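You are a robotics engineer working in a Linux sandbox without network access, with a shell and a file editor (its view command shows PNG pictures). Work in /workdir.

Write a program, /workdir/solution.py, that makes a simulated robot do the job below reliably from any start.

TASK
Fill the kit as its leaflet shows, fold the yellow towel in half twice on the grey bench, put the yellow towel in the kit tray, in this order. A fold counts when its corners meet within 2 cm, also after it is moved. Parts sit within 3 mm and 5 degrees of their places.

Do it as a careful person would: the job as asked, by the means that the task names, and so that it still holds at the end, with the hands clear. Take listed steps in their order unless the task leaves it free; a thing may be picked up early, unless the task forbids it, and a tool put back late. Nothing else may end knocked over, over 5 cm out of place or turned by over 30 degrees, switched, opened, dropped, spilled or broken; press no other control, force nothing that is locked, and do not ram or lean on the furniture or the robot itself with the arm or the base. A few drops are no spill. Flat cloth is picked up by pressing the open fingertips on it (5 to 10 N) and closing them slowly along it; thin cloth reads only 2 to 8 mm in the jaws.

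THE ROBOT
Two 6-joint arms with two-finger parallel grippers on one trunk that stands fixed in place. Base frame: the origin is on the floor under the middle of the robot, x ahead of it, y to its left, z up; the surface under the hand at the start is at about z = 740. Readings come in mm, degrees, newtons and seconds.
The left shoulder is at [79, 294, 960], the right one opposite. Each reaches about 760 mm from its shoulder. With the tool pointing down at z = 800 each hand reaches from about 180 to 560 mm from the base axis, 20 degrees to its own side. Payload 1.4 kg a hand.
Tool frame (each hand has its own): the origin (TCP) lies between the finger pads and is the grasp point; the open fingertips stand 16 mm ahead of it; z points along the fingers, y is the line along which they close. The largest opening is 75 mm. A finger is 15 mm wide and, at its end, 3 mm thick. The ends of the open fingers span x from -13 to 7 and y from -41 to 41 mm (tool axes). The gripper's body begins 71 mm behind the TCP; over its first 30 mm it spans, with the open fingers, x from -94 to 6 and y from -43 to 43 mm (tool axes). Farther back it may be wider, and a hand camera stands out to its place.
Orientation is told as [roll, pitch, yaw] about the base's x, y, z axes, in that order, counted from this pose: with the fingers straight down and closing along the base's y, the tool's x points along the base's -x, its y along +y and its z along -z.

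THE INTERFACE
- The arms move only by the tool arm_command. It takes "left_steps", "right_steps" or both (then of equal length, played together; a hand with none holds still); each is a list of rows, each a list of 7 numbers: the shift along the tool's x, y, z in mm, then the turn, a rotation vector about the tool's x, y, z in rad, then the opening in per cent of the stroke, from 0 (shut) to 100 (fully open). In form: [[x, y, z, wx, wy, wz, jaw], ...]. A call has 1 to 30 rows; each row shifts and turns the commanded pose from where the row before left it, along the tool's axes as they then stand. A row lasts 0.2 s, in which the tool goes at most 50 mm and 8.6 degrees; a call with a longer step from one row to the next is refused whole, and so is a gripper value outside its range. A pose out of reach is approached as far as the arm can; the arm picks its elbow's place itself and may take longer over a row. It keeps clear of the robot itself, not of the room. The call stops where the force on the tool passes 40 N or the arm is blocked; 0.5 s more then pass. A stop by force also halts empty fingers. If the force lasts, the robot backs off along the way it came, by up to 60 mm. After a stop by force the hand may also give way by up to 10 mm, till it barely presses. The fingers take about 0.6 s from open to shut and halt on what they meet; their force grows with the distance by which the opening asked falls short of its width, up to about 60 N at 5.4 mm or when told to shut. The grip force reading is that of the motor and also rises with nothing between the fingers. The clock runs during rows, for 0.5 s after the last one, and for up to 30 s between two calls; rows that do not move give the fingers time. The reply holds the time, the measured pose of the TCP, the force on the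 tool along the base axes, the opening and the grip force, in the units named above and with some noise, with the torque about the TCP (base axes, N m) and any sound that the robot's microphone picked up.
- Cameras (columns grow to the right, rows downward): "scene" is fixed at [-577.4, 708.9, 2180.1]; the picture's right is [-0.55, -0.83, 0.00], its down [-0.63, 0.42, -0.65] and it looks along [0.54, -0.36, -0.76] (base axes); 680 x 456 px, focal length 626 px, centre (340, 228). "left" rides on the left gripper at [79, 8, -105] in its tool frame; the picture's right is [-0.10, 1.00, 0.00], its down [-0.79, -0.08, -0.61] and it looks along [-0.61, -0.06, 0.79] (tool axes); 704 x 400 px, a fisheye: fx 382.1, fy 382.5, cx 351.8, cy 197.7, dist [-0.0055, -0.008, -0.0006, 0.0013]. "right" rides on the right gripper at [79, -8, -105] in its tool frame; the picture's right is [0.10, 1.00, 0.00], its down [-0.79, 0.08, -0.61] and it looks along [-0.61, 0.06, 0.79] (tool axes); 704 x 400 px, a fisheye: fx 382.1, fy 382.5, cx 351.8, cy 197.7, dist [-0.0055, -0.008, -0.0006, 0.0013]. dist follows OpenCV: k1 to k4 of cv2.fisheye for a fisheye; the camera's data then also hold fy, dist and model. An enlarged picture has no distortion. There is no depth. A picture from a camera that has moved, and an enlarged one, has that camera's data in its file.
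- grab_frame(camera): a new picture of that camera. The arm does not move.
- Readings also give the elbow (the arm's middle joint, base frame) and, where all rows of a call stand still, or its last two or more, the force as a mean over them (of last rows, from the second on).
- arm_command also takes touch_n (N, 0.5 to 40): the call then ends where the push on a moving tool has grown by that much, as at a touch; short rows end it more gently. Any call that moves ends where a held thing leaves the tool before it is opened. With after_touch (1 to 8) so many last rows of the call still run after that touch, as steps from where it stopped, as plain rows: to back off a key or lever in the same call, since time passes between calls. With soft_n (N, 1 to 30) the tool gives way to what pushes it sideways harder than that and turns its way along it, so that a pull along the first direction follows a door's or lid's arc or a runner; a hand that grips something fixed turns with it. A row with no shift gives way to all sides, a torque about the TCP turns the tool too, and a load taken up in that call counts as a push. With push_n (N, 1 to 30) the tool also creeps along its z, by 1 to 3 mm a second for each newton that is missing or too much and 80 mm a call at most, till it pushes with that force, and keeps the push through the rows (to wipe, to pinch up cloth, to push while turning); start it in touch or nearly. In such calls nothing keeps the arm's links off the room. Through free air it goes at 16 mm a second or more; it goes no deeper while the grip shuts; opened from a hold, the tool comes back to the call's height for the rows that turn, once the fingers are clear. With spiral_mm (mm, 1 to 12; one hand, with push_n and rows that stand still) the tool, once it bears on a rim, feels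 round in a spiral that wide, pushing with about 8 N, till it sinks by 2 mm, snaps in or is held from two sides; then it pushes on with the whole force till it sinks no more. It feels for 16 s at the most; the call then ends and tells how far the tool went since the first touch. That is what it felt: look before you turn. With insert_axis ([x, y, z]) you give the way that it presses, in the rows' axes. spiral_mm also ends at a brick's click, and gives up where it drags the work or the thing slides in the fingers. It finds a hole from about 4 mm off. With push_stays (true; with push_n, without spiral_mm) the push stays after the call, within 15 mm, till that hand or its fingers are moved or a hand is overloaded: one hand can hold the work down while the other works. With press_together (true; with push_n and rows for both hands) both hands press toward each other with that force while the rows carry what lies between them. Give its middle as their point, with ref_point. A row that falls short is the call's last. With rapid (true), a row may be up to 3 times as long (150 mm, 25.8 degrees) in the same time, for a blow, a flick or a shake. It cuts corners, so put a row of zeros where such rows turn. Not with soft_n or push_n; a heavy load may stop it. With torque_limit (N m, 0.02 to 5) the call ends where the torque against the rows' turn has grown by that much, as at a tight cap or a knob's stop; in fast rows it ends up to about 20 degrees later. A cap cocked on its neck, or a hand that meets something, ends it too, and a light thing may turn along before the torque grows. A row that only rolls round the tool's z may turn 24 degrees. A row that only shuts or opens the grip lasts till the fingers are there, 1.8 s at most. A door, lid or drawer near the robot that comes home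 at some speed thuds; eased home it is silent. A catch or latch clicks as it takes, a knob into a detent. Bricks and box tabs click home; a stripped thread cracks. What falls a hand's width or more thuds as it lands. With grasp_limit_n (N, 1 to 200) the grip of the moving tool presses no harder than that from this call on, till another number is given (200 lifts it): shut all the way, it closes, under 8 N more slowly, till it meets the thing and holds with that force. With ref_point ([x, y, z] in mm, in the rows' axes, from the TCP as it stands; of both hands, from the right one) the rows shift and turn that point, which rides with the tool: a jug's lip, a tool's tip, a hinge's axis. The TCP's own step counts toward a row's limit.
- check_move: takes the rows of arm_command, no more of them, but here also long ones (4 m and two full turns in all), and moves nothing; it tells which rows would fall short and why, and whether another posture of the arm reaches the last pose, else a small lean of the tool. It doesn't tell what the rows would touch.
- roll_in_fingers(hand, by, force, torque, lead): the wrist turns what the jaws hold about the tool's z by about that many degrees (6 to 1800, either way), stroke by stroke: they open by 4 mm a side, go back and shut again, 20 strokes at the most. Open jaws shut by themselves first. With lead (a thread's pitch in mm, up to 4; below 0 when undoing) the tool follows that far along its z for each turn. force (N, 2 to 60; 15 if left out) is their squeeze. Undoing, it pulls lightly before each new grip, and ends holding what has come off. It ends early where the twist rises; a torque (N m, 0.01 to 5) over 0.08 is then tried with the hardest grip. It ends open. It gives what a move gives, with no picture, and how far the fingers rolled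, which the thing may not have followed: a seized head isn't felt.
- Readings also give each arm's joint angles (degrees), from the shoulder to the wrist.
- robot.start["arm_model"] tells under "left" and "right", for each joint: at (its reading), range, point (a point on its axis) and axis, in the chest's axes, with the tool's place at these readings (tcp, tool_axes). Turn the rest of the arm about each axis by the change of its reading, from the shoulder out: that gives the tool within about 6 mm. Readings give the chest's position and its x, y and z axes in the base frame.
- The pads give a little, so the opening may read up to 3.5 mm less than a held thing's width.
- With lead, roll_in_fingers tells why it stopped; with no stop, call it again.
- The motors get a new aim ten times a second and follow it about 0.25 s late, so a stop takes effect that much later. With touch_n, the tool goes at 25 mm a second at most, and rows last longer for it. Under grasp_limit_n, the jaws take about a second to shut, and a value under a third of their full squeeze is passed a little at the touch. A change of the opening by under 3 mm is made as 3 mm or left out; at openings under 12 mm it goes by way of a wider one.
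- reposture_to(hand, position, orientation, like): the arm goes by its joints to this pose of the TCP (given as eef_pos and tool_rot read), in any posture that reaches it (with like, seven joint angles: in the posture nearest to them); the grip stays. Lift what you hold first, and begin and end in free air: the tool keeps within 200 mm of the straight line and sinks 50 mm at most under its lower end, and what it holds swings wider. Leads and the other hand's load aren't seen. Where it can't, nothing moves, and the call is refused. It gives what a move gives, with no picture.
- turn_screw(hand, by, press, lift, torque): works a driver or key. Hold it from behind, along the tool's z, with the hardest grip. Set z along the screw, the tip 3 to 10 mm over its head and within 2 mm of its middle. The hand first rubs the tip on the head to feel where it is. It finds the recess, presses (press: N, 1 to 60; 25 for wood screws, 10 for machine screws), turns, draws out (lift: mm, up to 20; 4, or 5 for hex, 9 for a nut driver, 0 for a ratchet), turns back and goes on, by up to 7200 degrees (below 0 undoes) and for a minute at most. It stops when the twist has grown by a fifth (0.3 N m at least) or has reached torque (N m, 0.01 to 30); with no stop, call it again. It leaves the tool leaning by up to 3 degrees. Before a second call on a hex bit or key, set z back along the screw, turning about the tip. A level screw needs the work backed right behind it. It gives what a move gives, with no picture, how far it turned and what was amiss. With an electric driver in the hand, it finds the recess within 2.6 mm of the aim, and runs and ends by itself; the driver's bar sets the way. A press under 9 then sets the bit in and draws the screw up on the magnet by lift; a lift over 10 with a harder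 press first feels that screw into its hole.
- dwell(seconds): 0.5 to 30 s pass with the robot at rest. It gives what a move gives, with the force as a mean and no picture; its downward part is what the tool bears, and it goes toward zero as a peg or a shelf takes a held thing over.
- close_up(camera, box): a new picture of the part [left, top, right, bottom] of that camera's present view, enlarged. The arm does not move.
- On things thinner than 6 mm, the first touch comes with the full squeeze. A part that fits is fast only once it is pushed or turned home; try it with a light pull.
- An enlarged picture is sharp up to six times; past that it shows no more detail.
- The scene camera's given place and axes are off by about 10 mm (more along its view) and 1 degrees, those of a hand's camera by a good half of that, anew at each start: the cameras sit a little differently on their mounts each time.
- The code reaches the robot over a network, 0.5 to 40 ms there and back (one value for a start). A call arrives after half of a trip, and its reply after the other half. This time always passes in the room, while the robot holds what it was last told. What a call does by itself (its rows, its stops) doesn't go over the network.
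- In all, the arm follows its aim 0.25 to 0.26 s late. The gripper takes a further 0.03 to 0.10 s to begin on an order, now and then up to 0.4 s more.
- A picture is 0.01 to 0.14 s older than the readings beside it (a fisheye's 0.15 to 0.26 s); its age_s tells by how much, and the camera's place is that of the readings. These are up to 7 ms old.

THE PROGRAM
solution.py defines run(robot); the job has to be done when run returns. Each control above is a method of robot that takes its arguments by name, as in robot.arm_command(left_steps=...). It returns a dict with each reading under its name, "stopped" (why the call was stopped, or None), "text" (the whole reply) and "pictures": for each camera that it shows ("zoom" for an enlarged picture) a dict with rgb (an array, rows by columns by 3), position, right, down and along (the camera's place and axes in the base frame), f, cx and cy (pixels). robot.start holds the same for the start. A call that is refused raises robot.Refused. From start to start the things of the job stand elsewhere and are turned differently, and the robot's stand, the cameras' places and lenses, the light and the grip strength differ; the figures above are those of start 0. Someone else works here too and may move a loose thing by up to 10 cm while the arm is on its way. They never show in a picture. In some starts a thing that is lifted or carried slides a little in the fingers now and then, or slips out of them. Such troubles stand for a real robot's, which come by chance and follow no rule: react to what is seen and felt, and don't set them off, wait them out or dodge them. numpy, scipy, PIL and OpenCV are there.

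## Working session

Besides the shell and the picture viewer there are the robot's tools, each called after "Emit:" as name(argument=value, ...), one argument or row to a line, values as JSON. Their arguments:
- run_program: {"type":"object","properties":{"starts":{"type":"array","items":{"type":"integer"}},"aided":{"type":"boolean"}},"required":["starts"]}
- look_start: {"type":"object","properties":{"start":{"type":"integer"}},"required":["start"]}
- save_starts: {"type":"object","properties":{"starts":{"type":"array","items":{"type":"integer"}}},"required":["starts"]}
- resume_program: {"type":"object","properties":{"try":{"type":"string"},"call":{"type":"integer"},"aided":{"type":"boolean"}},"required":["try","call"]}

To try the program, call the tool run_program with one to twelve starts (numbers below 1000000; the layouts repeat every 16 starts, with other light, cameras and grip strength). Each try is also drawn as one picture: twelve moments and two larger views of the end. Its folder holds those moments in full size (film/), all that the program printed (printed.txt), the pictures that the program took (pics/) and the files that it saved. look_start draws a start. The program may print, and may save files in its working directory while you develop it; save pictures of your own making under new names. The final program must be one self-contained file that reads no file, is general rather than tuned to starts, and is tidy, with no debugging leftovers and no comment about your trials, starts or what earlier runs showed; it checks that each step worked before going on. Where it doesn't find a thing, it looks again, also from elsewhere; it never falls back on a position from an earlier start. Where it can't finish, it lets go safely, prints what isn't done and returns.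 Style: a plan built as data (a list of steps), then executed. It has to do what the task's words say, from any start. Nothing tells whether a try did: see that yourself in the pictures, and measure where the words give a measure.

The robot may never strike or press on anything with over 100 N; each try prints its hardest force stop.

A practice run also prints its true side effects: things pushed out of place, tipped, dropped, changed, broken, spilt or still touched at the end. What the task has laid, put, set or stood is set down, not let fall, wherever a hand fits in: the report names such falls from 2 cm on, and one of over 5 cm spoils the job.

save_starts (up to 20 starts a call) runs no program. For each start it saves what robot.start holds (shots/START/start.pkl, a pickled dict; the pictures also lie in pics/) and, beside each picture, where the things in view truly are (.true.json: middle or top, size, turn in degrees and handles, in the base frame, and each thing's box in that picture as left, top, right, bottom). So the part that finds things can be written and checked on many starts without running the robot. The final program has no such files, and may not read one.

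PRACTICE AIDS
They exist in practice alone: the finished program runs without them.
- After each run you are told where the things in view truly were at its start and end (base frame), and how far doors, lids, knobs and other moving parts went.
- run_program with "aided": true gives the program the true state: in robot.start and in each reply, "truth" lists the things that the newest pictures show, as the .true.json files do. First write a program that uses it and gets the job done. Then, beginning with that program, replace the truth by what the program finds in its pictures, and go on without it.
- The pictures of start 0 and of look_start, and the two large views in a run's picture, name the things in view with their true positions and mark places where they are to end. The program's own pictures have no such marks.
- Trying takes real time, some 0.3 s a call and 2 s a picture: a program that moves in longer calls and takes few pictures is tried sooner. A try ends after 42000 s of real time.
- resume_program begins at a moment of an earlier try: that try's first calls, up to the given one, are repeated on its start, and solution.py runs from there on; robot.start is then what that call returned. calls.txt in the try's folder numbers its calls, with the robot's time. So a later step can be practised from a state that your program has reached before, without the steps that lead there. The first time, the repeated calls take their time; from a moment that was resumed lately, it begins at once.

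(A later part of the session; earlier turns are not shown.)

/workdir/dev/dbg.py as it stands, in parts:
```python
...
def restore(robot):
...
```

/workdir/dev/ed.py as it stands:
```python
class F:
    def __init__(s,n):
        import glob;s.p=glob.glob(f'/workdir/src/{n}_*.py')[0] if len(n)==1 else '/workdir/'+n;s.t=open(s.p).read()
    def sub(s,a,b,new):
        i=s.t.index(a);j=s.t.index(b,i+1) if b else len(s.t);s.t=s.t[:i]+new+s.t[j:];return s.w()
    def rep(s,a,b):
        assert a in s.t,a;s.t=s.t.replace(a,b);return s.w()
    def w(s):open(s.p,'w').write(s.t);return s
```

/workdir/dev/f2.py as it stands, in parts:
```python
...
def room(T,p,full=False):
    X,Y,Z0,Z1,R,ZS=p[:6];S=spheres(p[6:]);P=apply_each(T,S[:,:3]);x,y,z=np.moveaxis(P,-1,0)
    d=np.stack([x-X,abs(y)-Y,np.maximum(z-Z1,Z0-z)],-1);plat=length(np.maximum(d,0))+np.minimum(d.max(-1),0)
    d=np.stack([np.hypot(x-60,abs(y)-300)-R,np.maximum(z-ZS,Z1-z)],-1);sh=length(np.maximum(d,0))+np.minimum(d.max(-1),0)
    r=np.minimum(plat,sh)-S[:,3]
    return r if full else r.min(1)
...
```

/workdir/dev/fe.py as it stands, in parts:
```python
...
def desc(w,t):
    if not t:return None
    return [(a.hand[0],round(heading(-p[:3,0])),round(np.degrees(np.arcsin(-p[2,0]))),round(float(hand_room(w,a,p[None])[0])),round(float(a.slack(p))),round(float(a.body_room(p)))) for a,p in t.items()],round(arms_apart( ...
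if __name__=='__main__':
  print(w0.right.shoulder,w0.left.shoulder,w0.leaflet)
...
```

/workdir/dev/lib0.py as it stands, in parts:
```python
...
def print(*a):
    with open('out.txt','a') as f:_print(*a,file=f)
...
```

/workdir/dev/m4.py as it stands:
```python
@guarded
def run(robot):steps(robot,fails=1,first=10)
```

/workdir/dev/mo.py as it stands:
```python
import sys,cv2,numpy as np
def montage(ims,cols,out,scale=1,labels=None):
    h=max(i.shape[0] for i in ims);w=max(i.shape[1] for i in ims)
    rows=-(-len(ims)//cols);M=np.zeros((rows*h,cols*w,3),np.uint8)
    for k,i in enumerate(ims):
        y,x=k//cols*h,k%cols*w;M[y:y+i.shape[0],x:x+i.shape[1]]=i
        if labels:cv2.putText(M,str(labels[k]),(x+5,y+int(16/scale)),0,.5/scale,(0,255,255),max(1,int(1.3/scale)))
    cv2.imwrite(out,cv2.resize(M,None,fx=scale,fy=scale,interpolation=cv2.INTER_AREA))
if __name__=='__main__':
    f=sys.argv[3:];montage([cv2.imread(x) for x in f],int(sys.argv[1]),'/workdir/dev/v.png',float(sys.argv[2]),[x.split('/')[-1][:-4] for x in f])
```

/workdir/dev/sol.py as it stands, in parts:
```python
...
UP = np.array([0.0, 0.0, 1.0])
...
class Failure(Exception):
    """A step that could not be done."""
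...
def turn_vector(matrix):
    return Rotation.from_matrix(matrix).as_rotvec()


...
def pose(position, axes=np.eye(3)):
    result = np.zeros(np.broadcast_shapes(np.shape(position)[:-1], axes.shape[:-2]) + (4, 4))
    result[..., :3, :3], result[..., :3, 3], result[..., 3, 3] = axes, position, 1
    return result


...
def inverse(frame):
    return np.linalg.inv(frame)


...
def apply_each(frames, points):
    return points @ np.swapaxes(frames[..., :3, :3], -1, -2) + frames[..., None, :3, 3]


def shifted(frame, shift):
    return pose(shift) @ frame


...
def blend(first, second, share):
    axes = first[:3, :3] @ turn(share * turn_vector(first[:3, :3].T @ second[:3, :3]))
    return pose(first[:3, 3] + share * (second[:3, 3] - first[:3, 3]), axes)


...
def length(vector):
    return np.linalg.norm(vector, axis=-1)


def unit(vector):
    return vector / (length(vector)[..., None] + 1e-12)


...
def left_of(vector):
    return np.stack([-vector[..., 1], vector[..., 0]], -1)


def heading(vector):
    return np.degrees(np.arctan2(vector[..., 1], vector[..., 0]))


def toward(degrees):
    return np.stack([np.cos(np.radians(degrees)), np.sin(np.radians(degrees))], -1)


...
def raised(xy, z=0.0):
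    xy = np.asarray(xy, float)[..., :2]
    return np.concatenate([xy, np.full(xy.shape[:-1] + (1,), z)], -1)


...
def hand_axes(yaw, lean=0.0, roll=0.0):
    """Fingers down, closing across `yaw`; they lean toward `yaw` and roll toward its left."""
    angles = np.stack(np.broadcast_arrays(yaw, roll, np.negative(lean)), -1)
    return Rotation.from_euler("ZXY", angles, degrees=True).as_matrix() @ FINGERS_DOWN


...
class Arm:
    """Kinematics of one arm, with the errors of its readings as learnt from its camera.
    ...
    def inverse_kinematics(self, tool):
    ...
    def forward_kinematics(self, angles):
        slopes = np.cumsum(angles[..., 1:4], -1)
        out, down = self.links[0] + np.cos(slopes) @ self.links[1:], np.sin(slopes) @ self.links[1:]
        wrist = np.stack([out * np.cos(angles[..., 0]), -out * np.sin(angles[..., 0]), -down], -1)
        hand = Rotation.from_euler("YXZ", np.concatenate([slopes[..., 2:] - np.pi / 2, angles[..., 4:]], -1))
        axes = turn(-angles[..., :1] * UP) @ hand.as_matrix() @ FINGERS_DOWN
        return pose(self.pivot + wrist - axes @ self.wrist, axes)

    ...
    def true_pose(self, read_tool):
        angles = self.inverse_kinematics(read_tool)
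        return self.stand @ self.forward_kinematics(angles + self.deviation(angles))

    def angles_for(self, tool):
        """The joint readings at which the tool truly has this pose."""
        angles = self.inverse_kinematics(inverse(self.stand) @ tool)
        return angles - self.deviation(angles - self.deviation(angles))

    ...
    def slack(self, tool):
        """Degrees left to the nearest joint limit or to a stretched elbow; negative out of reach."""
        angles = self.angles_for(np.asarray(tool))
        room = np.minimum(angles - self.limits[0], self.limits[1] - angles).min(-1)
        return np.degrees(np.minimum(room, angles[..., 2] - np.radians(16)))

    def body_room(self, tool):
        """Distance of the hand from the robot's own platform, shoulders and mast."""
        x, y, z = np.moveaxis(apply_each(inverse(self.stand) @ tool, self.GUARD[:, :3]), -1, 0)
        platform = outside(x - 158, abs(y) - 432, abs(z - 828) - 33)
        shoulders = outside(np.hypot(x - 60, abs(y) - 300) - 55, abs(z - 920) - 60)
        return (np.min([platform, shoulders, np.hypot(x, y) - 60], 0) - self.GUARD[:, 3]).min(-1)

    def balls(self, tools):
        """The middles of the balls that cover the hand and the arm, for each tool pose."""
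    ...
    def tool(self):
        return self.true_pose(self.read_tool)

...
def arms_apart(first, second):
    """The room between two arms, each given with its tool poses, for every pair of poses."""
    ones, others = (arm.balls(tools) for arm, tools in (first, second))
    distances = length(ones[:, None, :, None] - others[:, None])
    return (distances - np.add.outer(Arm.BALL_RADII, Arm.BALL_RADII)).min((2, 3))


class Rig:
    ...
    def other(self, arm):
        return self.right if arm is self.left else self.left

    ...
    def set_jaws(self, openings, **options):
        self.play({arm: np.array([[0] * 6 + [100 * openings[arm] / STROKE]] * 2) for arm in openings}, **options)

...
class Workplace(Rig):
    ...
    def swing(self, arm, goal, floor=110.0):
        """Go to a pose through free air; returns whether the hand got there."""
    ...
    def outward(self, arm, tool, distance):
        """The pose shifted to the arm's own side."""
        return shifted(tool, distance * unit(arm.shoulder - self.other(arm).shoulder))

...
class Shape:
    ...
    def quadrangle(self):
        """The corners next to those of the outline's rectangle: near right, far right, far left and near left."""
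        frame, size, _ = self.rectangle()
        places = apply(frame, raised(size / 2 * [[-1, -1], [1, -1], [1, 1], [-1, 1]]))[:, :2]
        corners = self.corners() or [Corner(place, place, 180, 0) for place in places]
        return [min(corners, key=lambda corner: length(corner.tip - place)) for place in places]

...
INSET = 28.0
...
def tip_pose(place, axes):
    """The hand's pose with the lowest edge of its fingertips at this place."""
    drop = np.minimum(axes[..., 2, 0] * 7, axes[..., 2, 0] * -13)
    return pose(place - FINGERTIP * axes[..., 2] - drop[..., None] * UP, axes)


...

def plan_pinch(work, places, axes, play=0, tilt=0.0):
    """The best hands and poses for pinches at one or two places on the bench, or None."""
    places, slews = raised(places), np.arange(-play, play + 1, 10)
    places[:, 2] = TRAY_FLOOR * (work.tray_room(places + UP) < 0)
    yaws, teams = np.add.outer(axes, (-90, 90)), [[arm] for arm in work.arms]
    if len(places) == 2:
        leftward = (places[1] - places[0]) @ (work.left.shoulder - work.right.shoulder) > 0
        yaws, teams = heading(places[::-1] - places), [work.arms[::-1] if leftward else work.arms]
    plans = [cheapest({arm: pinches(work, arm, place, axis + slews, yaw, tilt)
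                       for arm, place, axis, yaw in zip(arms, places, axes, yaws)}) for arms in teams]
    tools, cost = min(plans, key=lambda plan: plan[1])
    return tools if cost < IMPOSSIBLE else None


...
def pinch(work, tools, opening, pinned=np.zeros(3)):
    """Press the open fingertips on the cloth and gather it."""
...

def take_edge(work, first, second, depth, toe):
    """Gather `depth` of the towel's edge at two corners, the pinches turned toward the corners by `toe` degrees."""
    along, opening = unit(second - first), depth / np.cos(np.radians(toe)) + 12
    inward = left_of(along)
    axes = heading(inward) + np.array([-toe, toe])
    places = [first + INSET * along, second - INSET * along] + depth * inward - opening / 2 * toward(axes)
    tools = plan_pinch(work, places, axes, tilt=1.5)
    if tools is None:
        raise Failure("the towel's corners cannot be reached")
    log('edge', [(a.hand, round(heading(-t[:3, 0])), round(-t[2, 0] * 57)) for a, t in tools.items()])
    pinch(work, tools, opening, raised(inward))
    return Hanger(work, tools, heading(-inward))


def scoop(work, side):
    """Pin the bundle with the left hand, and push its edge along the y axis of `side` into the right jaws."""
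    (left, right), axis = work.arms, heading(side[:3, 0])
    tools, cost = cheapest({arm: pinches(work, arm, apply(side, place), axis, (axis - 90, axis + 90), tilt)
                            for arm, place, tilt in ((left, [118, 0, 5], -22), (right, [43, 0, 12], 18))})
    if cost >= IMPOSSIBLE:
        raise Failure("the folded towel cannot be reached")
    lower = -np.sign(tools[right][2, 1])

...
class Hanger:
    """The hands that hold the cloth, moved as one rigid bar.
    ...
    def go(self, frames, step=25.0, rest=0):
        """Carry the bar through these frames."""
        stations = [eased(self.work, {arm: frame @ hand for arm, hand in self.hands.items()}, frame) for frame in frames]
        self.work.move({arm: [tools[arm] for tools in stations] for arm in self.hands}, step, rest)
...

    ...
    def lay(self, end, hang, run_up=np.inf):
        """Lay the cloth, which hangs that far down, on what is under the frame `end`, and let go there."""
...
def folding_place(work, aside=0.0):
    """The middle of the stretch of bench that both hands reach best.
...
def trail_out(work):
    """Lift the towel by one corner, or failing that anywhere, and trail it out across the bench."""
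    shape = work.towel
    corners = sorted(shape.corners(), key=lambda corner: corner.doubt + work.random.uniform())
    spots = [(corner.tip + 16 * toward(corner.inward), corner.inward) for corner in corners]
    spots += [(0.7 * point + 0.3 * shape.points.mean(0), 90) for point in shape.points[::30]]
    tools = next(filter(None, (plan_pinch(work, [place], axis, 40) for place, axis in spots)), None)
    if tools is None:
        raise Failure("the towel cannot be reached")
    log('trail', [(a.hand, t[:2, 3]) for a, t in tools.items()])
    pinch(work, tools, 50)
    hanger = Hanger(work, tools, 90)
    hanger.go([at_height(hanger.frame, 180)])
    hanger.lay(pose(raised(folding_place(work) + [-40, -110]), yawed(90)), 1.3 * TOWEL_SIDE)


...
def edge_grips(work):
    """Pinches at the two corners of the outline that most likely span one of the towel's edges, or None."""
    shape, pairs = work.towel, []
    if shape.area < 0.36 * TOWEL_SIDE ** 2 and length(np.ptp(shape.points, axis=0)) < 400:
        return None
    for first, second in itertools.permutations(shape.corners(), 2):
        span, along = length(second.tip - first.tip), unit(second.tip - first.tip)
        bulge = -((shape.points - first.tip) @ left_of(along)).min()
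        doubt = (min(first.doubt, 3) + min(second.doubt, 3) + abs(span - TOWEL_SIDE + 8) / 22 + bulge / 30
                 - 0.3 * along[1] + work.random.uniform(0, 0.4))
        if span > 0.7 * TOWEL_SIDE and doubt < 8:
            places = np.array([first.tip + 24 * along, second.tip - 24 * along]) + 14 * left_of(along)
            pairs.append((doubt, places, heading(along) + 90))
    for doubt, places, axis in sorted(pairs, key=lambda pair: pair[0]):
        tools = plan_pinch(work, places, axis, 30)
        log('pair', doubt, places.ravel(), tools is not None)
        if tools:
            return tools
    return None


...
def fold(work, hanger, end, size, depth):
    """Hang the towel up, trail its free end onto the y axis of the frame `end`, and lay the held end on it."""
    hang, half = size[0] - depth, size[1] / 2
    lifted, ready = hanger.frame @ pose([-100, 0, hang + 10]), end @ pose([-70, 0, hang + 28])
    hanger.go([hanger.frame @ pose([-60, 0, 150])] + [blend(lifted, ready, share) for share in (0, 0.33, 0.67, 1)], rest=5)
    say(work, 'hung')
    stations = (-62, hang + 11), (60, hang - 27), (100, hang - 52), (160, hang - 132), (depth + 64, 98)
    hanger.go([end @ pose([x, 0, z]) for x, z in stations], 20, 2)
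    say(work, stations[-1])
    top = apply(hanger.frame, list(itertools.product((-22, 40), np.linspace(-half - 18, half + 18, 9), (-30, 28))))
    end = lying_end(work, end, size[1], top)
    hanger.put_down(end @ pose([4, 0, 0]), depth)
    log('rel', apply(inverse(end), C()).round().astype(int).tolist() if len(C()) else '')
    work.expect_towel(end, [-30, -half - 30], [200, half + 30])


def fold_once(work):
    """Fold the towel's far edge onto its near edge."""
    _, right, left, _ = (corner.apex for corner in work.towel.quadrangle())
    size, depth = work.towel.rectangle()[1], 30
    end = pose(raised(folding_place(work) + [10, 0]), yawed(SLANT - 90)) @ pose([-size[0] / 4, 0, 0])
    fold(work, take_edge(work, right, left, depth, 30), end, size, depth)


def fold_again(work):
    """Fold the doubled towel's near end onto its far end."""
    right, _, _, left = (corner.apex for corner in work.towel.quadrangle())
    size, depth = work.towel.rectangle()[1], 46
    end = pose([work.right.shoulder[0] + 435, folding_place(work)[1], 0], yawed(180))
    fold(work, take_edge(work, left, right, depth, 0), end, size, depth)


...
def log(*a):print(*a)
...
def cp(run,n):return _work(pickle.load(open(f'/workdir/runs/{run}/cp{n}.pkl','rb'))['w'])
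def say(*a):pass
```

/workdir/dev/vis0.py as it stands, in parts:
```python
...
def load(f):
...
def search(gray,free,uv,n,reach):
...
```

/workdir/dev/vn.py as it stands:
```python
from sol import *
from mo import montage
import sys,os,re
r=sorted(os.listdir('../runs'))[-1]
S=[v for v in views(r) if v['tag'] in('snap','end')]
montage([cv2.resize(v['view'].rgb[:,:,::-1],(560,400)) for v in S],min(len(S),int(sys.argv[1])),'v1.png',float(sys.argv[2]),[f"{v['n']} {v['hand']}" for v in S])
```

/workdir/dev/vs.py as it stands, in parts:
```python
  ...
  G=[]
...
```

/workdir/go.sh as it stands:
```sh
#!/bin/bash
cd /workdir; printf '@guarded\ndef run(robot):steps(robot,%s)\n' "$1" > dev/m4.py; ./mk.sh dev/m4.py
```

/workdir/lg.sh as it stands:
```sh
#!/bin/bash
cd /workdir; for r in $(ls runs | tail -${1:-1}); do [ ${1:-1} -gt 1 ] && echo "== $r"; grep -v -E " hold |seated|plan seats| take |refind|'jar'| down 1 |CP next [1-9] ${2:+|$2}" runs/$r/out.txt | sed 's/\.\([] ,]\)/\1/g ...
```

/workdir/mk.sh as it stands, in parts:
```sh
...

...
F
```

View /workdir/dev/v.png

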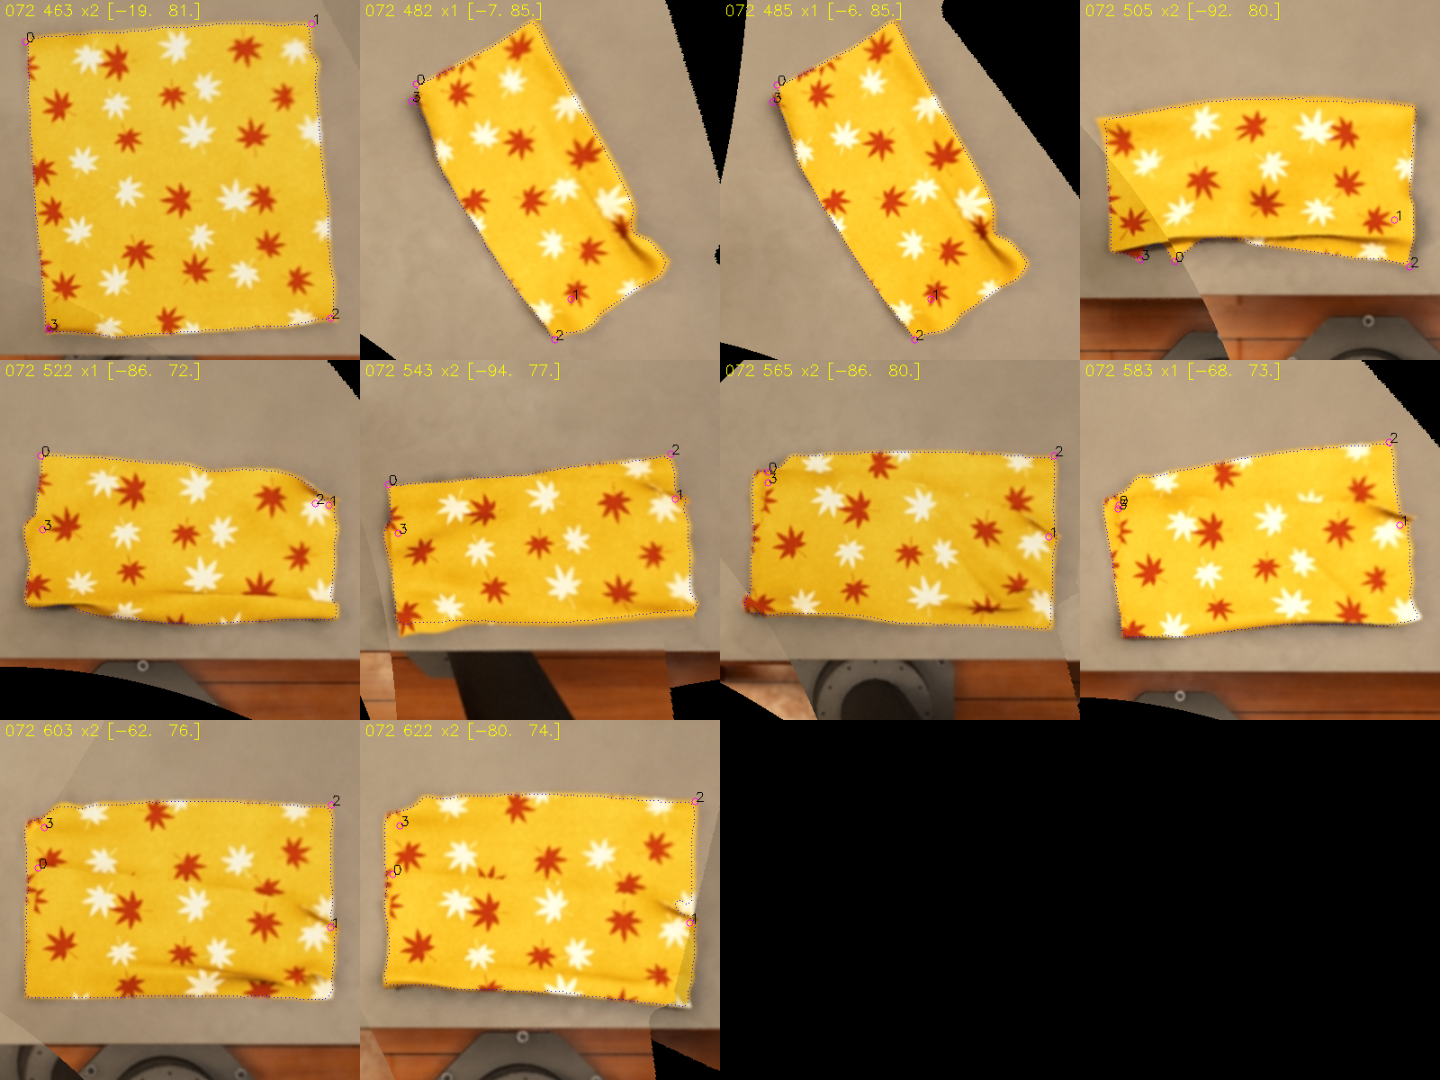

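View /workdir/dev/v1.png

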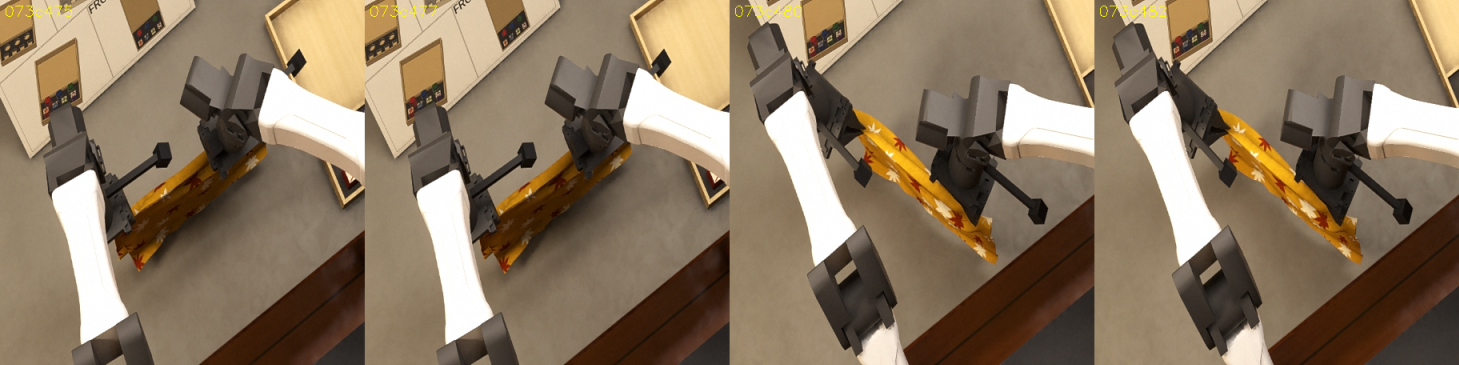

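```bash
cd /workdir/dev && cat > fe3.py <<'E'
from fe import *
import sol
class Stop(Exception):pass
def fp(w,tools,*a):raise Stop(tools)
sol.pinch=fp;sol.log=lambda *a:0
for sh in ([-435,-295],[-335,-295],[-435,-95]):
    w=lay(sh);m=folding_place(w);print('==',sh,m)
    if sh[0]==-335:w.leaflet=(pose([200,100,0]),214)
    for fx in (130,155):
      for toe in (20,30,45):
        try:take_edge(w,m+[fx,-156],m+[fx,156],30,toe)
        except Stop as e:print(fx,toe,desc(w,e.args[0]))
        except Failure:print(fx,toe,None)
E
python3 fe3.py
```

```text
== [-435, -295] [ 0. 50.]
130 20 ([('r', 69, 39, 10, 13, 379), ('l', -69, 36, 9, 11, 386)], 192)
130 30 ([('r', 59, 33, 10, 13, 358), ('l', -59, 30, 10, 14, 365)], 174)
130 45 ([('r', 44, 27, 8, 10, 332), ('l', -44, 24, 10, 12, 341)], 172)
155 20 None
155 30 ([('r', 59, 42, 10, 16, 377), ('l', -59, 39, 10, 12, 384)], 205)
155 45 ([('r', 44, 33, 7, 9, 351), ('l', -44, 33, 10, 18, 356)], 192)
== [-335, -295] [28.3 50. ]
130 20 ([('r', 70, 15, 10, 14, 322), ('l', -70, 9, 10, 19, 332)], 103)
130 30 ([('r', 60, 15, 10, 19, 302), ('l', -60, 15, 10, 32, 307)], 121)
130 45 ([('r', 45, 18, 10, 32, 272), ('l', -45, 18, 10, 41, 277)], 152)
155 20 None
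155 30 None
155 45 None
== [-435, -95] [  0.  204.5]
130 20 ([('r', 69, 36, 6, 12, 381), ('l', -69, 39, 10, 14, 384)], 192)
130 30 ([('r', 59, 30, 10, 12, 361), ('l', -59, 30, 7, 9, 365)], 169)
130 45 ([('r', 44, 27, 10, 18, 333), ('l', -44, 27, 10, 15, 337)], 176)
155 20 None
155 30 ([('r', 59, 39, 1, 14, 379), ('l', -59, 39, 8, 10, 384)], 200)
155 45 ([('r', 44, 33, 10, 17, 351), ('l', -44, 33, 10, 14, 356)], 192)
```

```bash
cd /workdir/dev && python3 - <<'E'
from ed import F
h=F('h')
h.rep("def plan_pinch(work, places, axes, play=0, tilt=0.0):\n    \"\"\"The best hands and poses for pinches at one or two places on the bench, or None.\"\"\"",
'''def plan_pinch(work, places, axes, yaws, play=0, tilt=0.0):
    """The best hands and poses for pinches at one or two places on the bench, or None."""''')
h.sub("    yaws, teams = np.add.outer","    plans = [cheapest",'''    teams = [arms for arms in itertools.permutations(work.arms, len(places))
             if (places[0] - places[-1]) @ (arms[0].shoulder - arms[-1].shoulder) >= 0]
''')
h.sub("def take_edge(","def scoop(",'''def take_near_edge(work, depth, toe, yaws, trailing):
    """Gather `depth` of the towel at its near corners, the pinches turned toward them by `toe`, and lift it.

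    The hands' `yaws` and the hanger's `trailing` side are counted from the way into the cloth.
    """
    right, _, _, left = (corner.apex for corner in work.towel.quadrangle())
    along, opening = unit(right - left), depth / np.cos(np.radians(toe)) + 12
    inward = left_of(along)
    axes = heading(inward) + np.array([-toe, toe])
    places = [left + INSET * along, right - INSET * along] + depth * inward - opening / 2 * toward(axes)
    tools = plan_pinch(work, places, axes, heading(inward) + np.array(yaws), tilt=1.5)
    if tools is None:
        raise Failure("the towel's near corners cannot be reached")
    log('edge', [(a.hand, round(heading(-t[:3, 0])), round(-t[2, 0] * 57)) for a, t in tools.items()])
    pinch(work, tools, opening, raised(inward))
    hanger = Hanger(work, tools, heading(inward) + trailing)
    hanger.go([shifted(hanger.frame, raised(60 * inward, 150)), shifted(hanger.frame, raised(110 * inward, 290))])
    return hanger


''')
i=F('i')
i.rep("plan_pinch(work, [place], axis, 40)","plan_pinch(work, [place], [axis], [(axis - 90, axis + 90)], 40)")
i.rep("plan_pinch(work, places, axis, 30)","plan_pinch(work, places, [axis, axis], [axis - 90, axis + 90], 30)")
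i.sub("    lifted, ready =","    say(work, 'hung')","""    hanger.go([blend(hanger.frame, end @ pose([-70, 0, hang + 28]), share) for share in (0.33, 0.67, 1)], rest=5)
""")
i.rep("""    _, right, left, _ = (corner.apex for corner in work.towel.quadrangle())\n""","")
i.rep("""    right, _, _, left = (corner.apex for corner in work.towel.quadrangle())\n""","")
i.rep("take_edge(work, right, left, depth, 30)","take_near_edge(work, depth, 30, (90, 90), 0)")
i.rep("take_edge(work, left, right, depth, 0)","take_near_edge(work, depth, 0, (-90, 90), 180)")
i.rep("far edge onto its near edge","near edge onto its far edge")
E
cd .. && ./go.sh 'fails=1,first=10'
```

```text
(no output)
```

Emit:
resume_program(
  try="071_start7",
  call=459,
  aided=true,
)

```text
start 7: the program ran to its end; ended at 1209 s after 38 calls; force stops 0; side effects: none; picture: runs/075_start7/film.png
truly, at the start (base frame, mm): red plum stamp middle [451.0, -370.0, 760.0], turned 154.0 degrees; blue wave stamp middle [568.0, -199.0, 760.0], turned -55.0 degrees; green pine stamp middle [654.0, -255.0, 760.0], turned 27.0 degrees; purple iris stamp middle [410.0, -156.0, 760.0], turned -72.0 degrees; red ink jar middle [733.0, -232.0, 760.0], turned -146.0 degrees; blue ink jar middle [547.0, -281.0, 760.0], turned 126.0 degrees; green ink jar middle [435.0, -262.0, 760.0], turned 105.0 degrees; yellow towel middle [435.0, 380.0, 759.0], its own corners [[459.0, 392.0, 741.0], [424.0, 289.0, 741.0], [448.0, 324.0, 782.0], [360.0, 477.0, 741.0]], 24% lying open; grey bench top [635.0, 180.0, 740.0], turned 90.0 degrees; kit tray top [549.0, -5.0, 745.0], turned 90.0 degrees; kit tray middle [495.0, -5.0, 753.0], turned -90.0 degrees
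truly, at the end (base frame, mm): red plum stamp middle [363.0, -226.0, 765.0], turned -90.0 degrees; blue wave stamp middle [362.0, -278.0, 765.0], turned -90.0 degrees; purple iris stamp middle [361.0, -383.0, 765.0], turned -90.0 degrees; red ink jar middle [414.0, -241.0, 765.0], turned -147.0 degrees; green ink jar middle [412.0, -369.0, 765.0], turned 29.0 degrees; yellow towel middle [516.0, 50.0, 743.0], its own corners [[610.0, 203.0, 741.0], [343.0, 35.0, 741.0], [346.0, 36.0, 763.0], [603.0, 195.0, 756.0]], 52% lying open; grey bench top [635.0, 180.0, 740.0], turned 90.0 degrees; kit tray top [552.0, -305.0, 745.0], turned 90.0 degrees; kit tray middle [498.0, -305.0, 753.0], turned -90.0 degrees; kit leaflet middle [834.0, 150.0, 873.0], turned -84.0 degrees
```

```bash
cd /workdir && ./lg.sh 1 && cd dev && python3 vs.py 1 4 0.9 1,9 2>/dev/null; python3 vn.py 2 0.6 2>/dev/null
```

```text
464: shape 1.0 [-18 82] 4 [330 313] 10 [318 302 320 314] ['94/-0', '105/-1', '93/2', '98/2'] [[132,249,10],[152,-62,2],[-169,-83,13],[-181,224,22]]
465: CP next 11 spread_towel t 1113.8 14
465: edge ['left', 63, 0, 'right', 123, 0]
472: pinned 1.9, 2 2.1, 0 [[-15, -10, 2], [-10, 10, 0]]
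472: shut 1.9, 2 2.1, 0 [[124,248,10],[143,-62,2],[-148,-58,32],[-160,209,36]]
474: hung 1.9, 322 1.9, 319 [[55,288,42],[-189,95,24],[-171,79,338],[20,273,348]]
475: 94, 98 1.9, 88 1.9, 89 [[115,200,1],[-149,37,1],[-93,-33,121],[110,134,118]]
477: lying end [8.2 17.2 -3.4] 5051 0.25 0.11 [-151.9 38.6 0]
478: down 1.9, 16 1.9, 15 [[115,200,1],[-150,38,1],[-118,35,45],[102,174,47]]
479: open 50.4, 20 50.4, 14 [[115,208,1],[-152,40,1],[-149,41,23],[108,200,16]]
481: left 50.4, 116 50.4, 113 [[115,208,1],[-152,40,1],[-149,41,23],[108,200,16]]
481: rel [[-4, 159, 1], [-1, -156, 1], [0, -153, 23], [-1, 149, 16]]
482: CP next 12 fold_once t 1163.6 106
487: shape 0.5 [21 53] 32 [315 164] 4 [321 167 315 161] ['89/3', '85/3', '85/3', '94/4'] [[115,208,1],[-152,40,1],[-149,41,23],[108,200,16]]
488: CP next 13 check_fold t 1181.0 119
488: edge ['left', -61, 33, 'right', 120, 0]
492: REACH ['left hand o: row 7 row 7: the arm would meet the other arm; short by 9.0 mm and 0.0 degrees']
493: REACH ['left hand o: row 1 row 1: the arm would meet the other arm; short by 9.0 mm and 0.0 degrees']
495: pinned 0.0, 22 0.0, 71 [[-39, 40, 18], [-20, -4, 71]]
495: shut 0.0, 22 0.0, 71 [[115,208,1],[-152,40,1],[-149,41,23],[108,200,16]]
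495: FAIL fold the towel again the fingers did not catch the cloth
497: CP next 12 fold_again t 1208.7 136
497: real time 136
```

```bash
cd /workdir && grep -l check_move dev/*.py | head; cat > dev/m7.py <<'E'
@guarded
def run(robot):
    w,k=restore(robot);R=np.random.default_rng(1);D=[]
    base={a:tip_pose(np.array([-60,s*230,60.]),hand_axes(0.)) for a,s in ((w.left,1),(w.right,-1))}
    for a in w.arms:a.jaw=56;w.swing(a,base[a])
    t0=time.time()
    while len(D)<700 and time.time()-t0<400:
        S=R.uniform(10,140);c=np.array([R.uniform(-130,20),R.uniform(-90,130),60]);mode=R.integers(4)
        yl=S+(180 if mode<2 else 0)+R.normal()*[2,20,20,60][mode];yr=S+R.normal()*[2,20,20,60][mode]
        ax={a:hand_axes(y,R.uniform(-10,45),R.normal()*[1,15,15,20][mode]) for a,y in ((w.left,yl),(w.right,yr))}
        d=np.linspace(380,40,69)
        P={a:np.array([tip_pose(c+s*x/2*raised(toward(S)),ax[a]) for x in d]) for a,s in ((w.left,1),(w.right,-1))}
        ok=np.all([(a.slack(P[a])>3)&(a.body_room(P[a])>10) for a in P],0);room=np.diag(arms_apart(*P.items()))
        ks=np.flatnonzero(ok&(room<55)&(room>-45))
        if len(ks)<6 or np.ptp(ks)>=len(ks) or room[ks[0]]<25 or room[ks[-1]]>-15:continue
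        ks=ks[::int(np.ceil(len(ks)/27))];jaw=R.choice([0,75.])
        rows={};Q={}
        for a in P:
            T=[w.outward(a,P[a][ks[0]],100),*P[a][ks]];F=[a.command,*a.forward_kinematics(a.angles_for(np.array(T)))];st=inverse(F[:-1])@F[1:]
            rows[a.hand+'_steps']=np.c_[st[:,:3,3],turn_vector(st[:,:3,:3]),np.full(len(st),jaw)].tolist();Q[a.hand]=np.array(T)
        try:r=robot.check_move(**rows)
        except robot.Refused as e:log(e);break
        D.append((Q,jaw,mode,r['text']))
    pickle.dump(D,open('probe.pkl','wb'))
    for d in D[:3]:log(d[3][:500])
    log(len(D))
E
./mk.sh dev/m7.py
```

```text
dev/e7.py
dev/k1.py
```

Emit:
resume_program(
  try="071_start7",
  call=459,
  aided=true,
)

```text
start 7: the program ran to its end; ended at 1281 s after 702 calls; force stops 0; side effects: none; picture: runs/076_start7/film.png
truly, at the start (base frame, mm): red plum stamp middle [451.0, -370.0, 760.0], turned 154.0 degrees; blue wave stamp middle [568.0, -199.0, 760.0], turned -55.0 degrees; green pine stamp middle [654.0, -255.0, 760.0], turned 27.0 degrees; purple iris stamp middle [410.0, -156.0, 760.0], turned -72.0 degrees; red ink jar middle [733.0, -232.0, 760.0], turned -146.0 degrees; blue ink jar middle [547.0, -281.0, 760.0], turned 126.0 degrees; green ink jar middle [435.0, -262.0, 760.0], turned 105.0 degrees; yellow towel middle [435.0, 380.0, 759.0], its own corners [[459.0, 392.0, 741.0], [424.0, 289.0, 741.0], [448.0, 324.0, 782.0], [360.0, 477.0, 741.0]], 24% lying open; grey bench top [635.0, 180.0, 740.0], turned 90.0 degrees; kit tray top [549.0, -5.0, 745.0], turned 90.0 degrees; kit tray middle [495.0, -5.0, 753.0], turned -90.0 degrees
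truly, at the end (base frame, mm): red plum stamp middle [363.0, -226.0, 765.0], turned -90.0 degrees; blue wave stamp middle [362.0, -278.0, 765.0], turned -90.0 degrees; green pine stamp middle [362.0, -330.0, 765.0], turned -90.0 degrees; purple iris stamp middle [361.0, -383.0, 765.0], turned -90.0 degrees; red ink jar middle [414.0, -241.0, 765.0], turned -147.0 degrees; blue ink jar middle [413.0, -304.0, 765.0], turned 170.0 degrees; green ink jar middle [412.0, -369.0, 765.0], turned 29.0 degrees; yellow towel middle [476.0, 76.0, 742.0], its own corners [[627.0, 244.0, 750.0], [647.0, -67.0, 742.0], [326.0, -88.0, 753.0], [314.0, 219.0, 762.0]], 98% lying open; grey bench top [635.0, 180.0, 740.0], turned 90.0 degrees; kit tray top [552.0, -305.0, 745.0], turned 90.0 degrees; kit tray middle [498.0, -305.0, 753.0], turned -90.0 degrees; kit leaflet middle [834.0, 150.0, 873.0], turned -84.0 degrees
```

```bash
cd /workdir && ./lg.sh 1 '' 300
```

```text
461: every row is in reach
461: every row is in reach
461: every row is in reach
461: 700
461: real time 350
```

View /workdir/dev/v1.png

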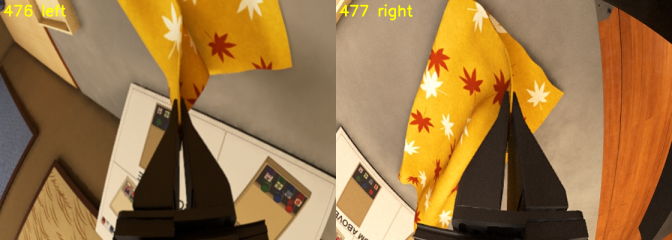

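View /workdir/dev/v.png

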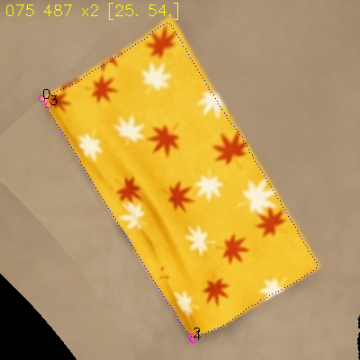

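```bash
cd /workdir/dev && python3 - <<'E'
from sol import *
D=pickle.load(open('../runs/076_start7/probe.pkl','rb'))
print(Counter(re.sub(r'[\d.]+','N',d[3])[:140] for d in D).most_common(5))
print([d[3][:400] for d in D if 'other' in d[3]][:2])
E
grep -n -A3 -E "^(49[0-3]|3[1-4]) " ../runs/075_start7/calls.txt | cut -c1-200 | head
```

```text
[('every row is in reach', 590), ('left hand would fall short: row N (row N: the arm would meet the other arm; short by N mm and N degrees; another posture of the arm reaches ', 47), ('right hand would fall short: row N (row N: the arm would meet the other arm; short by N mm and N degrees; another posture of the arm reaches', 20), ('left hand would fall short: row N (row N: joint N at its end (N is at the shoulder); short by N mm and N degrees; another posture of the arm', 14), ('left hand would fall short: row N, N (row N: joint N at its end (N is at the shoulder); short by N mm and N degrees; another posture of the ', 14)]
['left hand would fall short: row 14 (row 14: the arm would meet the other arm; short by 5.0 mm and 0.0 degrees; another posture of the arm reaches the last pose)\nright hand would fall short: row 1, 2 (row 1: joint 6 at its end (1 is at the shoulder); short by 5.0 mm and 9.0 degrees; another posture of the arm reaches the last pose)', 'left hand would fall short: row 10 (row 10: the arm would meet the other arm; short by 5.0 mm and 0.0 degrees; another posture of the arm reaches the last pose)']
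31:31 69.3 s arm_command
32:32 70.2 s arm_command
33:33 71.1 s arm_command
34:34 72.0 s arm_command
35-35 73.6 s arm_command
36-36 74.7 s arm_command
37-37 75.4 s arm_command
--
490:490 1191.5 s arm_command
491:491 1196.7 s arm_command
```

```bash
cd /workdir && cat > dev/m7.py <<'E'
@guarded
def run(robot):
    w,k=restore(robot);R=np.random.default_rng(1);D=[];sg={w.left:1,w.right:-1}
    base={a:tip_pose(np.array([-90,s*400,70.]),hand_axes(0.)) for a,s in sg.items()}
    def axes(a,S,mode):return hand_axes(S+(180 if mode<2 and a is w.left else 0)+R.normal()*[2,20,20,60][mode],R.uniform(-10,45),R.normal()*[1,15,15,20][mode])
    for a in w.arms:
      b=w.other(a);w.swing(a,base[a]);n=0
      while n<28:
        S=R.uniform(10,140);c=np.array([R.uniform(-150,20),R.uniform(-90,110),60]);mode=R.integers(4);a.jaw=b.jaw=R.choice([0,58.])
        B=tip_pose(c,axes(b,S,mode))
        if b.slack(B)<8 or b.body_room(B)<20 or arms_apart((a,a.tool[None]),(b,B[None]))<60:continue
        w.swing(b,B);w.set_jaws({a:a.jaw});n+=1;m=0
        for _ in range(60):
            ax=axes(a,S,mode);S2=S+R.normal()*[2,15,15,25][mode]
            P=np.array([tip_pose(c+sg[a]*x*raised(toward(S2)),ax) for x in np.linspace(380,20,91)])
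            ok=(a.slack(P)>3)&(a.body_room(P)>10);room=arms_apart((a,P),(b,b.tool[None]))[:,0]
            ks=np.flatnonzero(ok&(room<50)&(room>-45))
            if len(ks)<6 or np.ptp(ks)>=len(ks) or room[ks[0]]<25 or room[ks[-1]]>-15:continue
            T=P[ks[::int(np.ceil(len(ks)/29))]];F=[a.command,*a.forward_kinematics(a.angles_for(T))];st=inverse(F[:-1])@F[1:]
            r=robot.check_move(**{a.hand+'_steps':np.c_[st[:,:3,3],turn_vector(st[:,:3,:3]),np.full(len(st),a.jaw/.75)].tolist()})
            D.append((a.hand,np.array(F[1:]),b.read_tool,b.command,a.jaw,mode,r['text']));m+=1
            if m==12:break
    pickle.dump(D,open('probe.pkl','wb'));log(len(D))
E
./mk.sh dev/m7.py
```

```text
(no output)
```

Emit:
resume_program(
  try="071_start7",
  call=459,
  aided=true,
)

```text
start 7: the program ran to its end; ended at 1415 s after 636 calls; force stops 0; side effects: none; picture: runs/077_start7/film.png
truly, at the start (base frame, mm): red plum stamp middle [451.0, -370.0, 760.0], turned 154.0 degrees; blue wave stamp middle [568.0, -199.0, 760.0], turned -55.0 degrees; green pine stamp middle [654.0, -255.0, 760.0], turned 27.0 degrees; purple iris stamp middle [410.0, -156.0, 760.0], turned -72.0 degrees; red ink jar middle [733.0, -232.0, 760.0], turned -146.0 degrees; blue ink jar middle [547.0, -281.0, 760.0], turned 126.0 degrees; green ink jar middle [435.0, -262.0, 760.0], turned 105.0 degrees; yellow towel middle [435.0, 380.0, 759.0], its own corners [[459.0, 392.0, 741.0], [424.0, 289.0, 741.0], [448.0, 324.0, 782.0], [360.0, 477.0, 741.0]], 24% lying open; grey bench top [635.0, 180.0, 740.0], turned 90.0 degrees; kit tray top [549.0, -5.0, 745.0], turned 90.0 degrees; kit tray middle [495.0, -5.0, 753.0], turned -90.0 degrees
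truly, at the end (base frame, mm): red plum stamp middle [363.0, -226.0, 765.0], turned -90.0 degrees; blue wave stamp middle [362.0, -278.0, 765.0], turned -90.0 degrees; green pine stamp middle [362.0, -330.0, 765.0], turned -90.0 degrees; purple iris stamp middle [361.0, -383.0, 765.0], turned -90.0 degrees; red ink jar middle [414.0, -241.0, 765.0], turned -147.0 degrees; blue ink jar middle [413.0, -304.0, 765.0], turned 170.0 degrees; green ink jar middle [412.0, -369.0, 765.0], turned 29.0 degrees; yellow towel middle [476.0, 76.0, 742.0], its own corners [[627.0, 244.0, 750.0], [647.0, -67.0, 742.0], [326.0, -88.0, 753.0], [314.0, 219.0, 762.0]], 98% lying open; grey bench top [635.0, 180.0, 740.0], turned 90.0 degrees; kit tray top [552.0, -305.0, 745.0], turned 90.0 degrees; kit tray middle [498.0, -305.0, 753.0], turned -90.0 degrees; kit leaflet middle [834.0, 150.0, 873.0], turned -84.0 degrees
```

```bash
cd /workdir && ./lg.sh 1 '' 300 | tail -5; cd dev; cat > pf.py <<'E'
from sol import *
w=cp('071_start7',459);A={'left':w.left,'right':w.right}
D=pickle.load(open('../runs/077_start7/probe.pkl','rb'))
B=[]
for h,F,rt,cm,jaw,mode,t in D:
    m=re.search(r'\(row (\d+): the arm would meet the other arm; short by ([\d.]+)',t)
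    if not m or int(m[1])<3:continue
    k=int(m[1])-1;s=float(m[2]);T=shifted(F[k],s*unit(F[k-1][:3,3]-F[k][:3,3]))
    B.append((T,rt,jaw,mode) if h=='left' else (rt,T,jaw,mode))
L,Rr,J,M=(np.array(x) for x in zip(*B))
if __name__=='__main__':
  print(len(D),len(B),Counter(re.sub(r'[\d., ]+',' ',d[-1])[5:70] for d in D).most_common(4))
  o,p=w.left.balls(w.left.true_pose(L)),w.right.balls(w.right.true_pose(Rr))
  d=(length(o[:,:,None]-p[:,None])-np.add.outer(Arm.BALL_RADII,Arm.BALL_RADII));r=d.min((1,2));ij=[tuple(sorted(k%5 if k<10 else min(k,11) for k in np.unravel_index(x.argmin(),x.shape))) for x in d]
  for k,n in Counter(ij).most_common():
    m=np.array([x==k for x in ij]);print([int(x) for x in k],n,[np.percentile(r[m&(J==j)],[0,50,100]) for j in (0,58) if (m&(J==j)).any()])
  print(np.degrees(w.left.offsets),np.degrees(w.right.offsets))
E
python3 pf.py
```

```text
580: 515
580: real time 236
515 391 [(' hand would fall short: row (row : the arm would meet the other a', 231), ('hand would fall short: row (row : the arm would meet the other ar', 160), (' row is in reach', 124)]
[1, 1] 126 [array([-24.6, -10.6,  24.7]), array([-28.7, -13.7,  22.9])]
[3, 4] 67 [array([-44.3, -26.2,   3.9]), array([-44.8, -27.1,  -7.1])]
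[4, 4] 47 [array([-25.9,   7.4,  36. ]), array([-3.8,  4.4, 12.6])]
[1, 4] 39 [array([-23.6,   3.7,  38.1]), array([-12.1,  -0.2,  31.8])]
[2, 3] 33 [array([-38.1, -11.2,  17.4]), array([-28.6, -11.8,  14.6])]
[1, 3] 27 [array([-40.3, -16.3,   8.9]), array([-24.7,  -9.6,  -1.7])]
[0, 0] 20 [array([-24.9, -13.3,  -6.9]), array([-20.9, -19. , -14.5])]
[1, 2] 14 [array([-9.3,  0.8, 14.1]), array([-10.9,  -2.8,   0.4])]
[3, 3] 7 [array([-34.1, -15.7,   9. ])]
[10, 11] 6 [array([4.1, 4.1, 4.1]), array([-37.7, -22. ,  21.4])]
[2, 2] 3 [array([-9.8, -9.6, -4. ])]
[0, 3] 1 [array([-19.9, -19.9, -19.9])]
[4, 11] 1 [array([-10.4, -10.4, -10.4])]
[ 0.   0.1  0.9  0.   0.3 -1.1] [0.  0.6 0.3 1.6 2.4 1.9]
```

```bash
cd /workdir/dev; cat > pf2.py <<'E'
from pf import *
N=[(F[-1],rt) if h=='left' else (rt,F[-1]) for h,F,rt,cm,jaw,mode,t in D if 'every row' in t]
LL=np.concatenate([L,[n[0] for n in N]]);RR=np.concatenate([Rr,[n[1] for n in N]]);nb=len(L)
def fore(a,T):
    angles=a.inverse_kinematics(T);slopes=np.cumsum(angles[:,1:4],-1)
    links=(a.links[1:]*np.clip(np.subtract.outer([2.5,2,1.75,1.5],[0,1,2]),0,1)).T
    out,down=a.links[0]+np.cos(slopes)@links,np.sin(slopes)@links
    return a.pivot+np.stack([out*np.cos(angles[:,:1]),-out*np.sin(angles[:,:1]),-down],-1)
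FL,FR=fore(w.left,LL),fore(w.right,RR);print(w.left.wrist,w.right.wrist)
def dist(v,soft):
    G=v[:-4].reshape(-1,4);r=np.r_[G[:,3],v[-4:]]
    o=np.concatenate([apply_each(LL,G[:,:3]),FL],1);p=np.concatenate([apply_each(RR,G[:,:3]*[1,-1,1]),FR],1)
    d=(length(o[:,:,None]-p[:,None])-np.add.outer(r,r)).reshape(len(o),-1);m=d.min(1)
    return m-soft*np.log(np.exp((m[:,None]-d)/soft).sum(1))
G0=np.array([[-9,0,4,15],[-35,0,-35,22]]+[[x,s*y,z,r] for s in(-1,1) for x,y,z,r in((-80,27,-65,12),(-5,35,-58,12),(-45,18,-95,28))]+[[-80,0,-65,12],[91,9,-127,10],[45,5,-100,5],[-45,10,-168,45],[-45,-10,-215,45]],float)
v0=np.r_[G0.ravel(),45,45,55,55];v=v0.copy()
for soft in (3,1,.3):
    def res(v):d=dist(v,soft);return np.r_[d[:nb]*np.where(d[:nb]>0,1.5,1),np.minimum(d[nb:],0),.15*(v-v0)]
    v=least_squares(res,v,loss='soft_l1',f_scale=4,max_nfev=40).x
print(v[:-4].reshape(-1,4).round().astype(int).tolist(),v[-4:]);d=dist(v,.01)
for m in range(4):print(m,(M==m).sum(),[np.percentile(d[:nb][(M==m)&(J==j)],[0,10,50,90,100]) for j in (0,58) if ((M==m)&(J==j)).any()])
print(np.sort(d[nb:])[:8])
E
python3 pf2.py
```

```text
[ -43.9   -0.1 -166.4] [ -44.    -0.  -166.3]
[[-9, 0, 1, 4], [-51, -26, -67, 6], [-115, -48, -74, 14], [-5, -56, -83, 14], [-48, -69, -105, 9], [-75, 62, -49, 7], [-27, 56, -72, 2], [-42, 67, -133, 15], [-123, 9, -65, 14], [96, -2, -130, 11], [41, -19, -149, 13], [-76, 3, -172, 37], [-25, -24, -203, 38]] [30.9 14.4 60.5 51.6]
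0 123 [array([-10.2,  -6.2,  -0.2,   4.1,   8.7]), array([-4.6, -3.6, -0.9,  1. ,  4.2])]
1 50 [array([-16.7, -12.5,  -3.4,  -0.1,   5.6]), array([-8.9, -5.5, -0.1,  3.4,  5.3])]
2 118 [array([-16.1,  -6.5,  -0.6,   4.1,   9.7]), array([-13.1,  -9.2,  -1.3,   3. ,   5.4])]
3 100 [array([-23.1,  -8.1,  -0.7,   6.8,  11.9]), array([-14.7, -13.1,   1.4,   6.9,  13.4])]
[-18.2 -14.2 -10.4  -8.1  -7.8  -7.5  -6.9  -6.8]
```

```bash
cd /workdir/dev; cat > pf3.py <<'E'
from pf import *
import sys
N=[(F[-1],rt) if h=='left' else (rt,F[-1]) for h,F,rt,cm,jaw,mode,t in D if 'every row' in t]
LL=np.concatenate([L,[n[0] for n in N]]);RR=np.concatenate([Rr,[n[1] for n in N]]);nb=len(L)
def l4(a,T):
    q=a.inverse_kinematics(T);q[:,4:]=0;return a.forward_kinematics(q)@pose(a.wrist)
def l3(a,T):
    q=a.inverse_kinematics(T);q[:,3:]=0;return a.forward_kinematics(q)@pose(a.wrist-74*UP)
FL,FR=[(T,l4(a,T),l3(a,T)) for a,T in((w.left,LL),(w.right,RR))]
G0=np.array([[-9,1,4,8],[-82,27,-75,16],[-5,32,-70,14],[91,1,-127,12],[-44,1,-130,35]]+[[-45,1,0,35],[20,1,0,30],[0,25,-74,35]]+[[0,1,-80,45],[0,1,-150,45]],float);fr=[0]*5+[1]*3+[2]*2
def pts(F,G):return np.concatenate([apply_each(F[k],np.array([g[:3],g[:3]*[1,-1,1]])) for k,g in zip(fr,G)],1)
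def dist(v,soft):
    G=v.reshape(-1,4);r=np.repeat(G[:,3],2);o,p=pts(FL,G),pts(FR,G)
    d=(length(o[:,:,None]-p[:,None])-np.add.outer(r,r)).reshape(len(o),-1);m=d.min(1);dist.k=np.sort(np.array(np.unravel_index(d.argmin(1),(len(r),)*2)).T//2)
    return m-soft*np.log(np.exp((m[:,None]-d)/soft).sum(1))
v0=G0.ravel();v=v0.copy()
for soft in (4,1.5,.3):
    def res(v):d=dist(v,soft);return np.r_[d[:nb],np.minimum(d[nb:],0),.1*(v-v0)]
    v=least_squares(res,v,loss='soft_l1',f_scale=3,max_nfev=40).x
print(v.reshape(-1,4).round().astype(int).tolist());d=dist(v,.01)
for m in range(4):print(m,(M==m).sum(),[np.percentile(d[:nb][(M==m)&(J==j)],[0,10,50,90,100]) for j in (0,58) if ((M==m)&(J==j)).any()])
print(np.sort(d[nb:])[:8],Counter(map(tuple,dist.k[:nb].tolist())).most_common())
E
python3 pf3.py
```

```text
[[-8, 0, 2, 1], [-101, 9, -92, 5], [-18, 26, -72, 7], [85, 4, -134, 10], [-80, 18, -128, 2], [-64, -7, -1, 32], [-2, 0, -2, 38], [-2, 0, -61, 52], [24, 0, -58, 16], [-16, 0, -150, 26]]
0 123 [array([-4.9, -2.8,  0.1,  2.3,  5.2]), array([-4.1, -2.8, -0.8,  2.7,  2.9])]
1 50 [array([-3.7, -3.1,  0.2,  2.6,  3.5]), array([-5.9, -3.9, -0.3,  2.6,  5.2])]
2 118 [array([-8.1, -3.6,  1.2,  4.1,  7. ]), array([-15.5,  -4.9,  -0.2,   3.1,   7.1])]
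3 100 [array([-8.2, -4.9, -0.2,  5. , 30.9]), array([-5.9, -3.9,  1.3,  7.3, 11.6])]
[-3.7 -2.2 -1.9 -1.9 -1.7 -1.5 -1.4 -1.4] [((5, 7), 146), ((5, 5), 131), ((5, 6), 43), ((1, 5), 24), ((1, 4), 10), ((4, 5), 8), ((3, 4), 6), ((1, 1), 5), ((3, 6), 5), ((2, 3), 5), ((3, 5), 2), ((5, 8), 2), ((7, 7), 1), ((1, 6), 1), ((1, 2), 1), ((1, 3), 1)]
```

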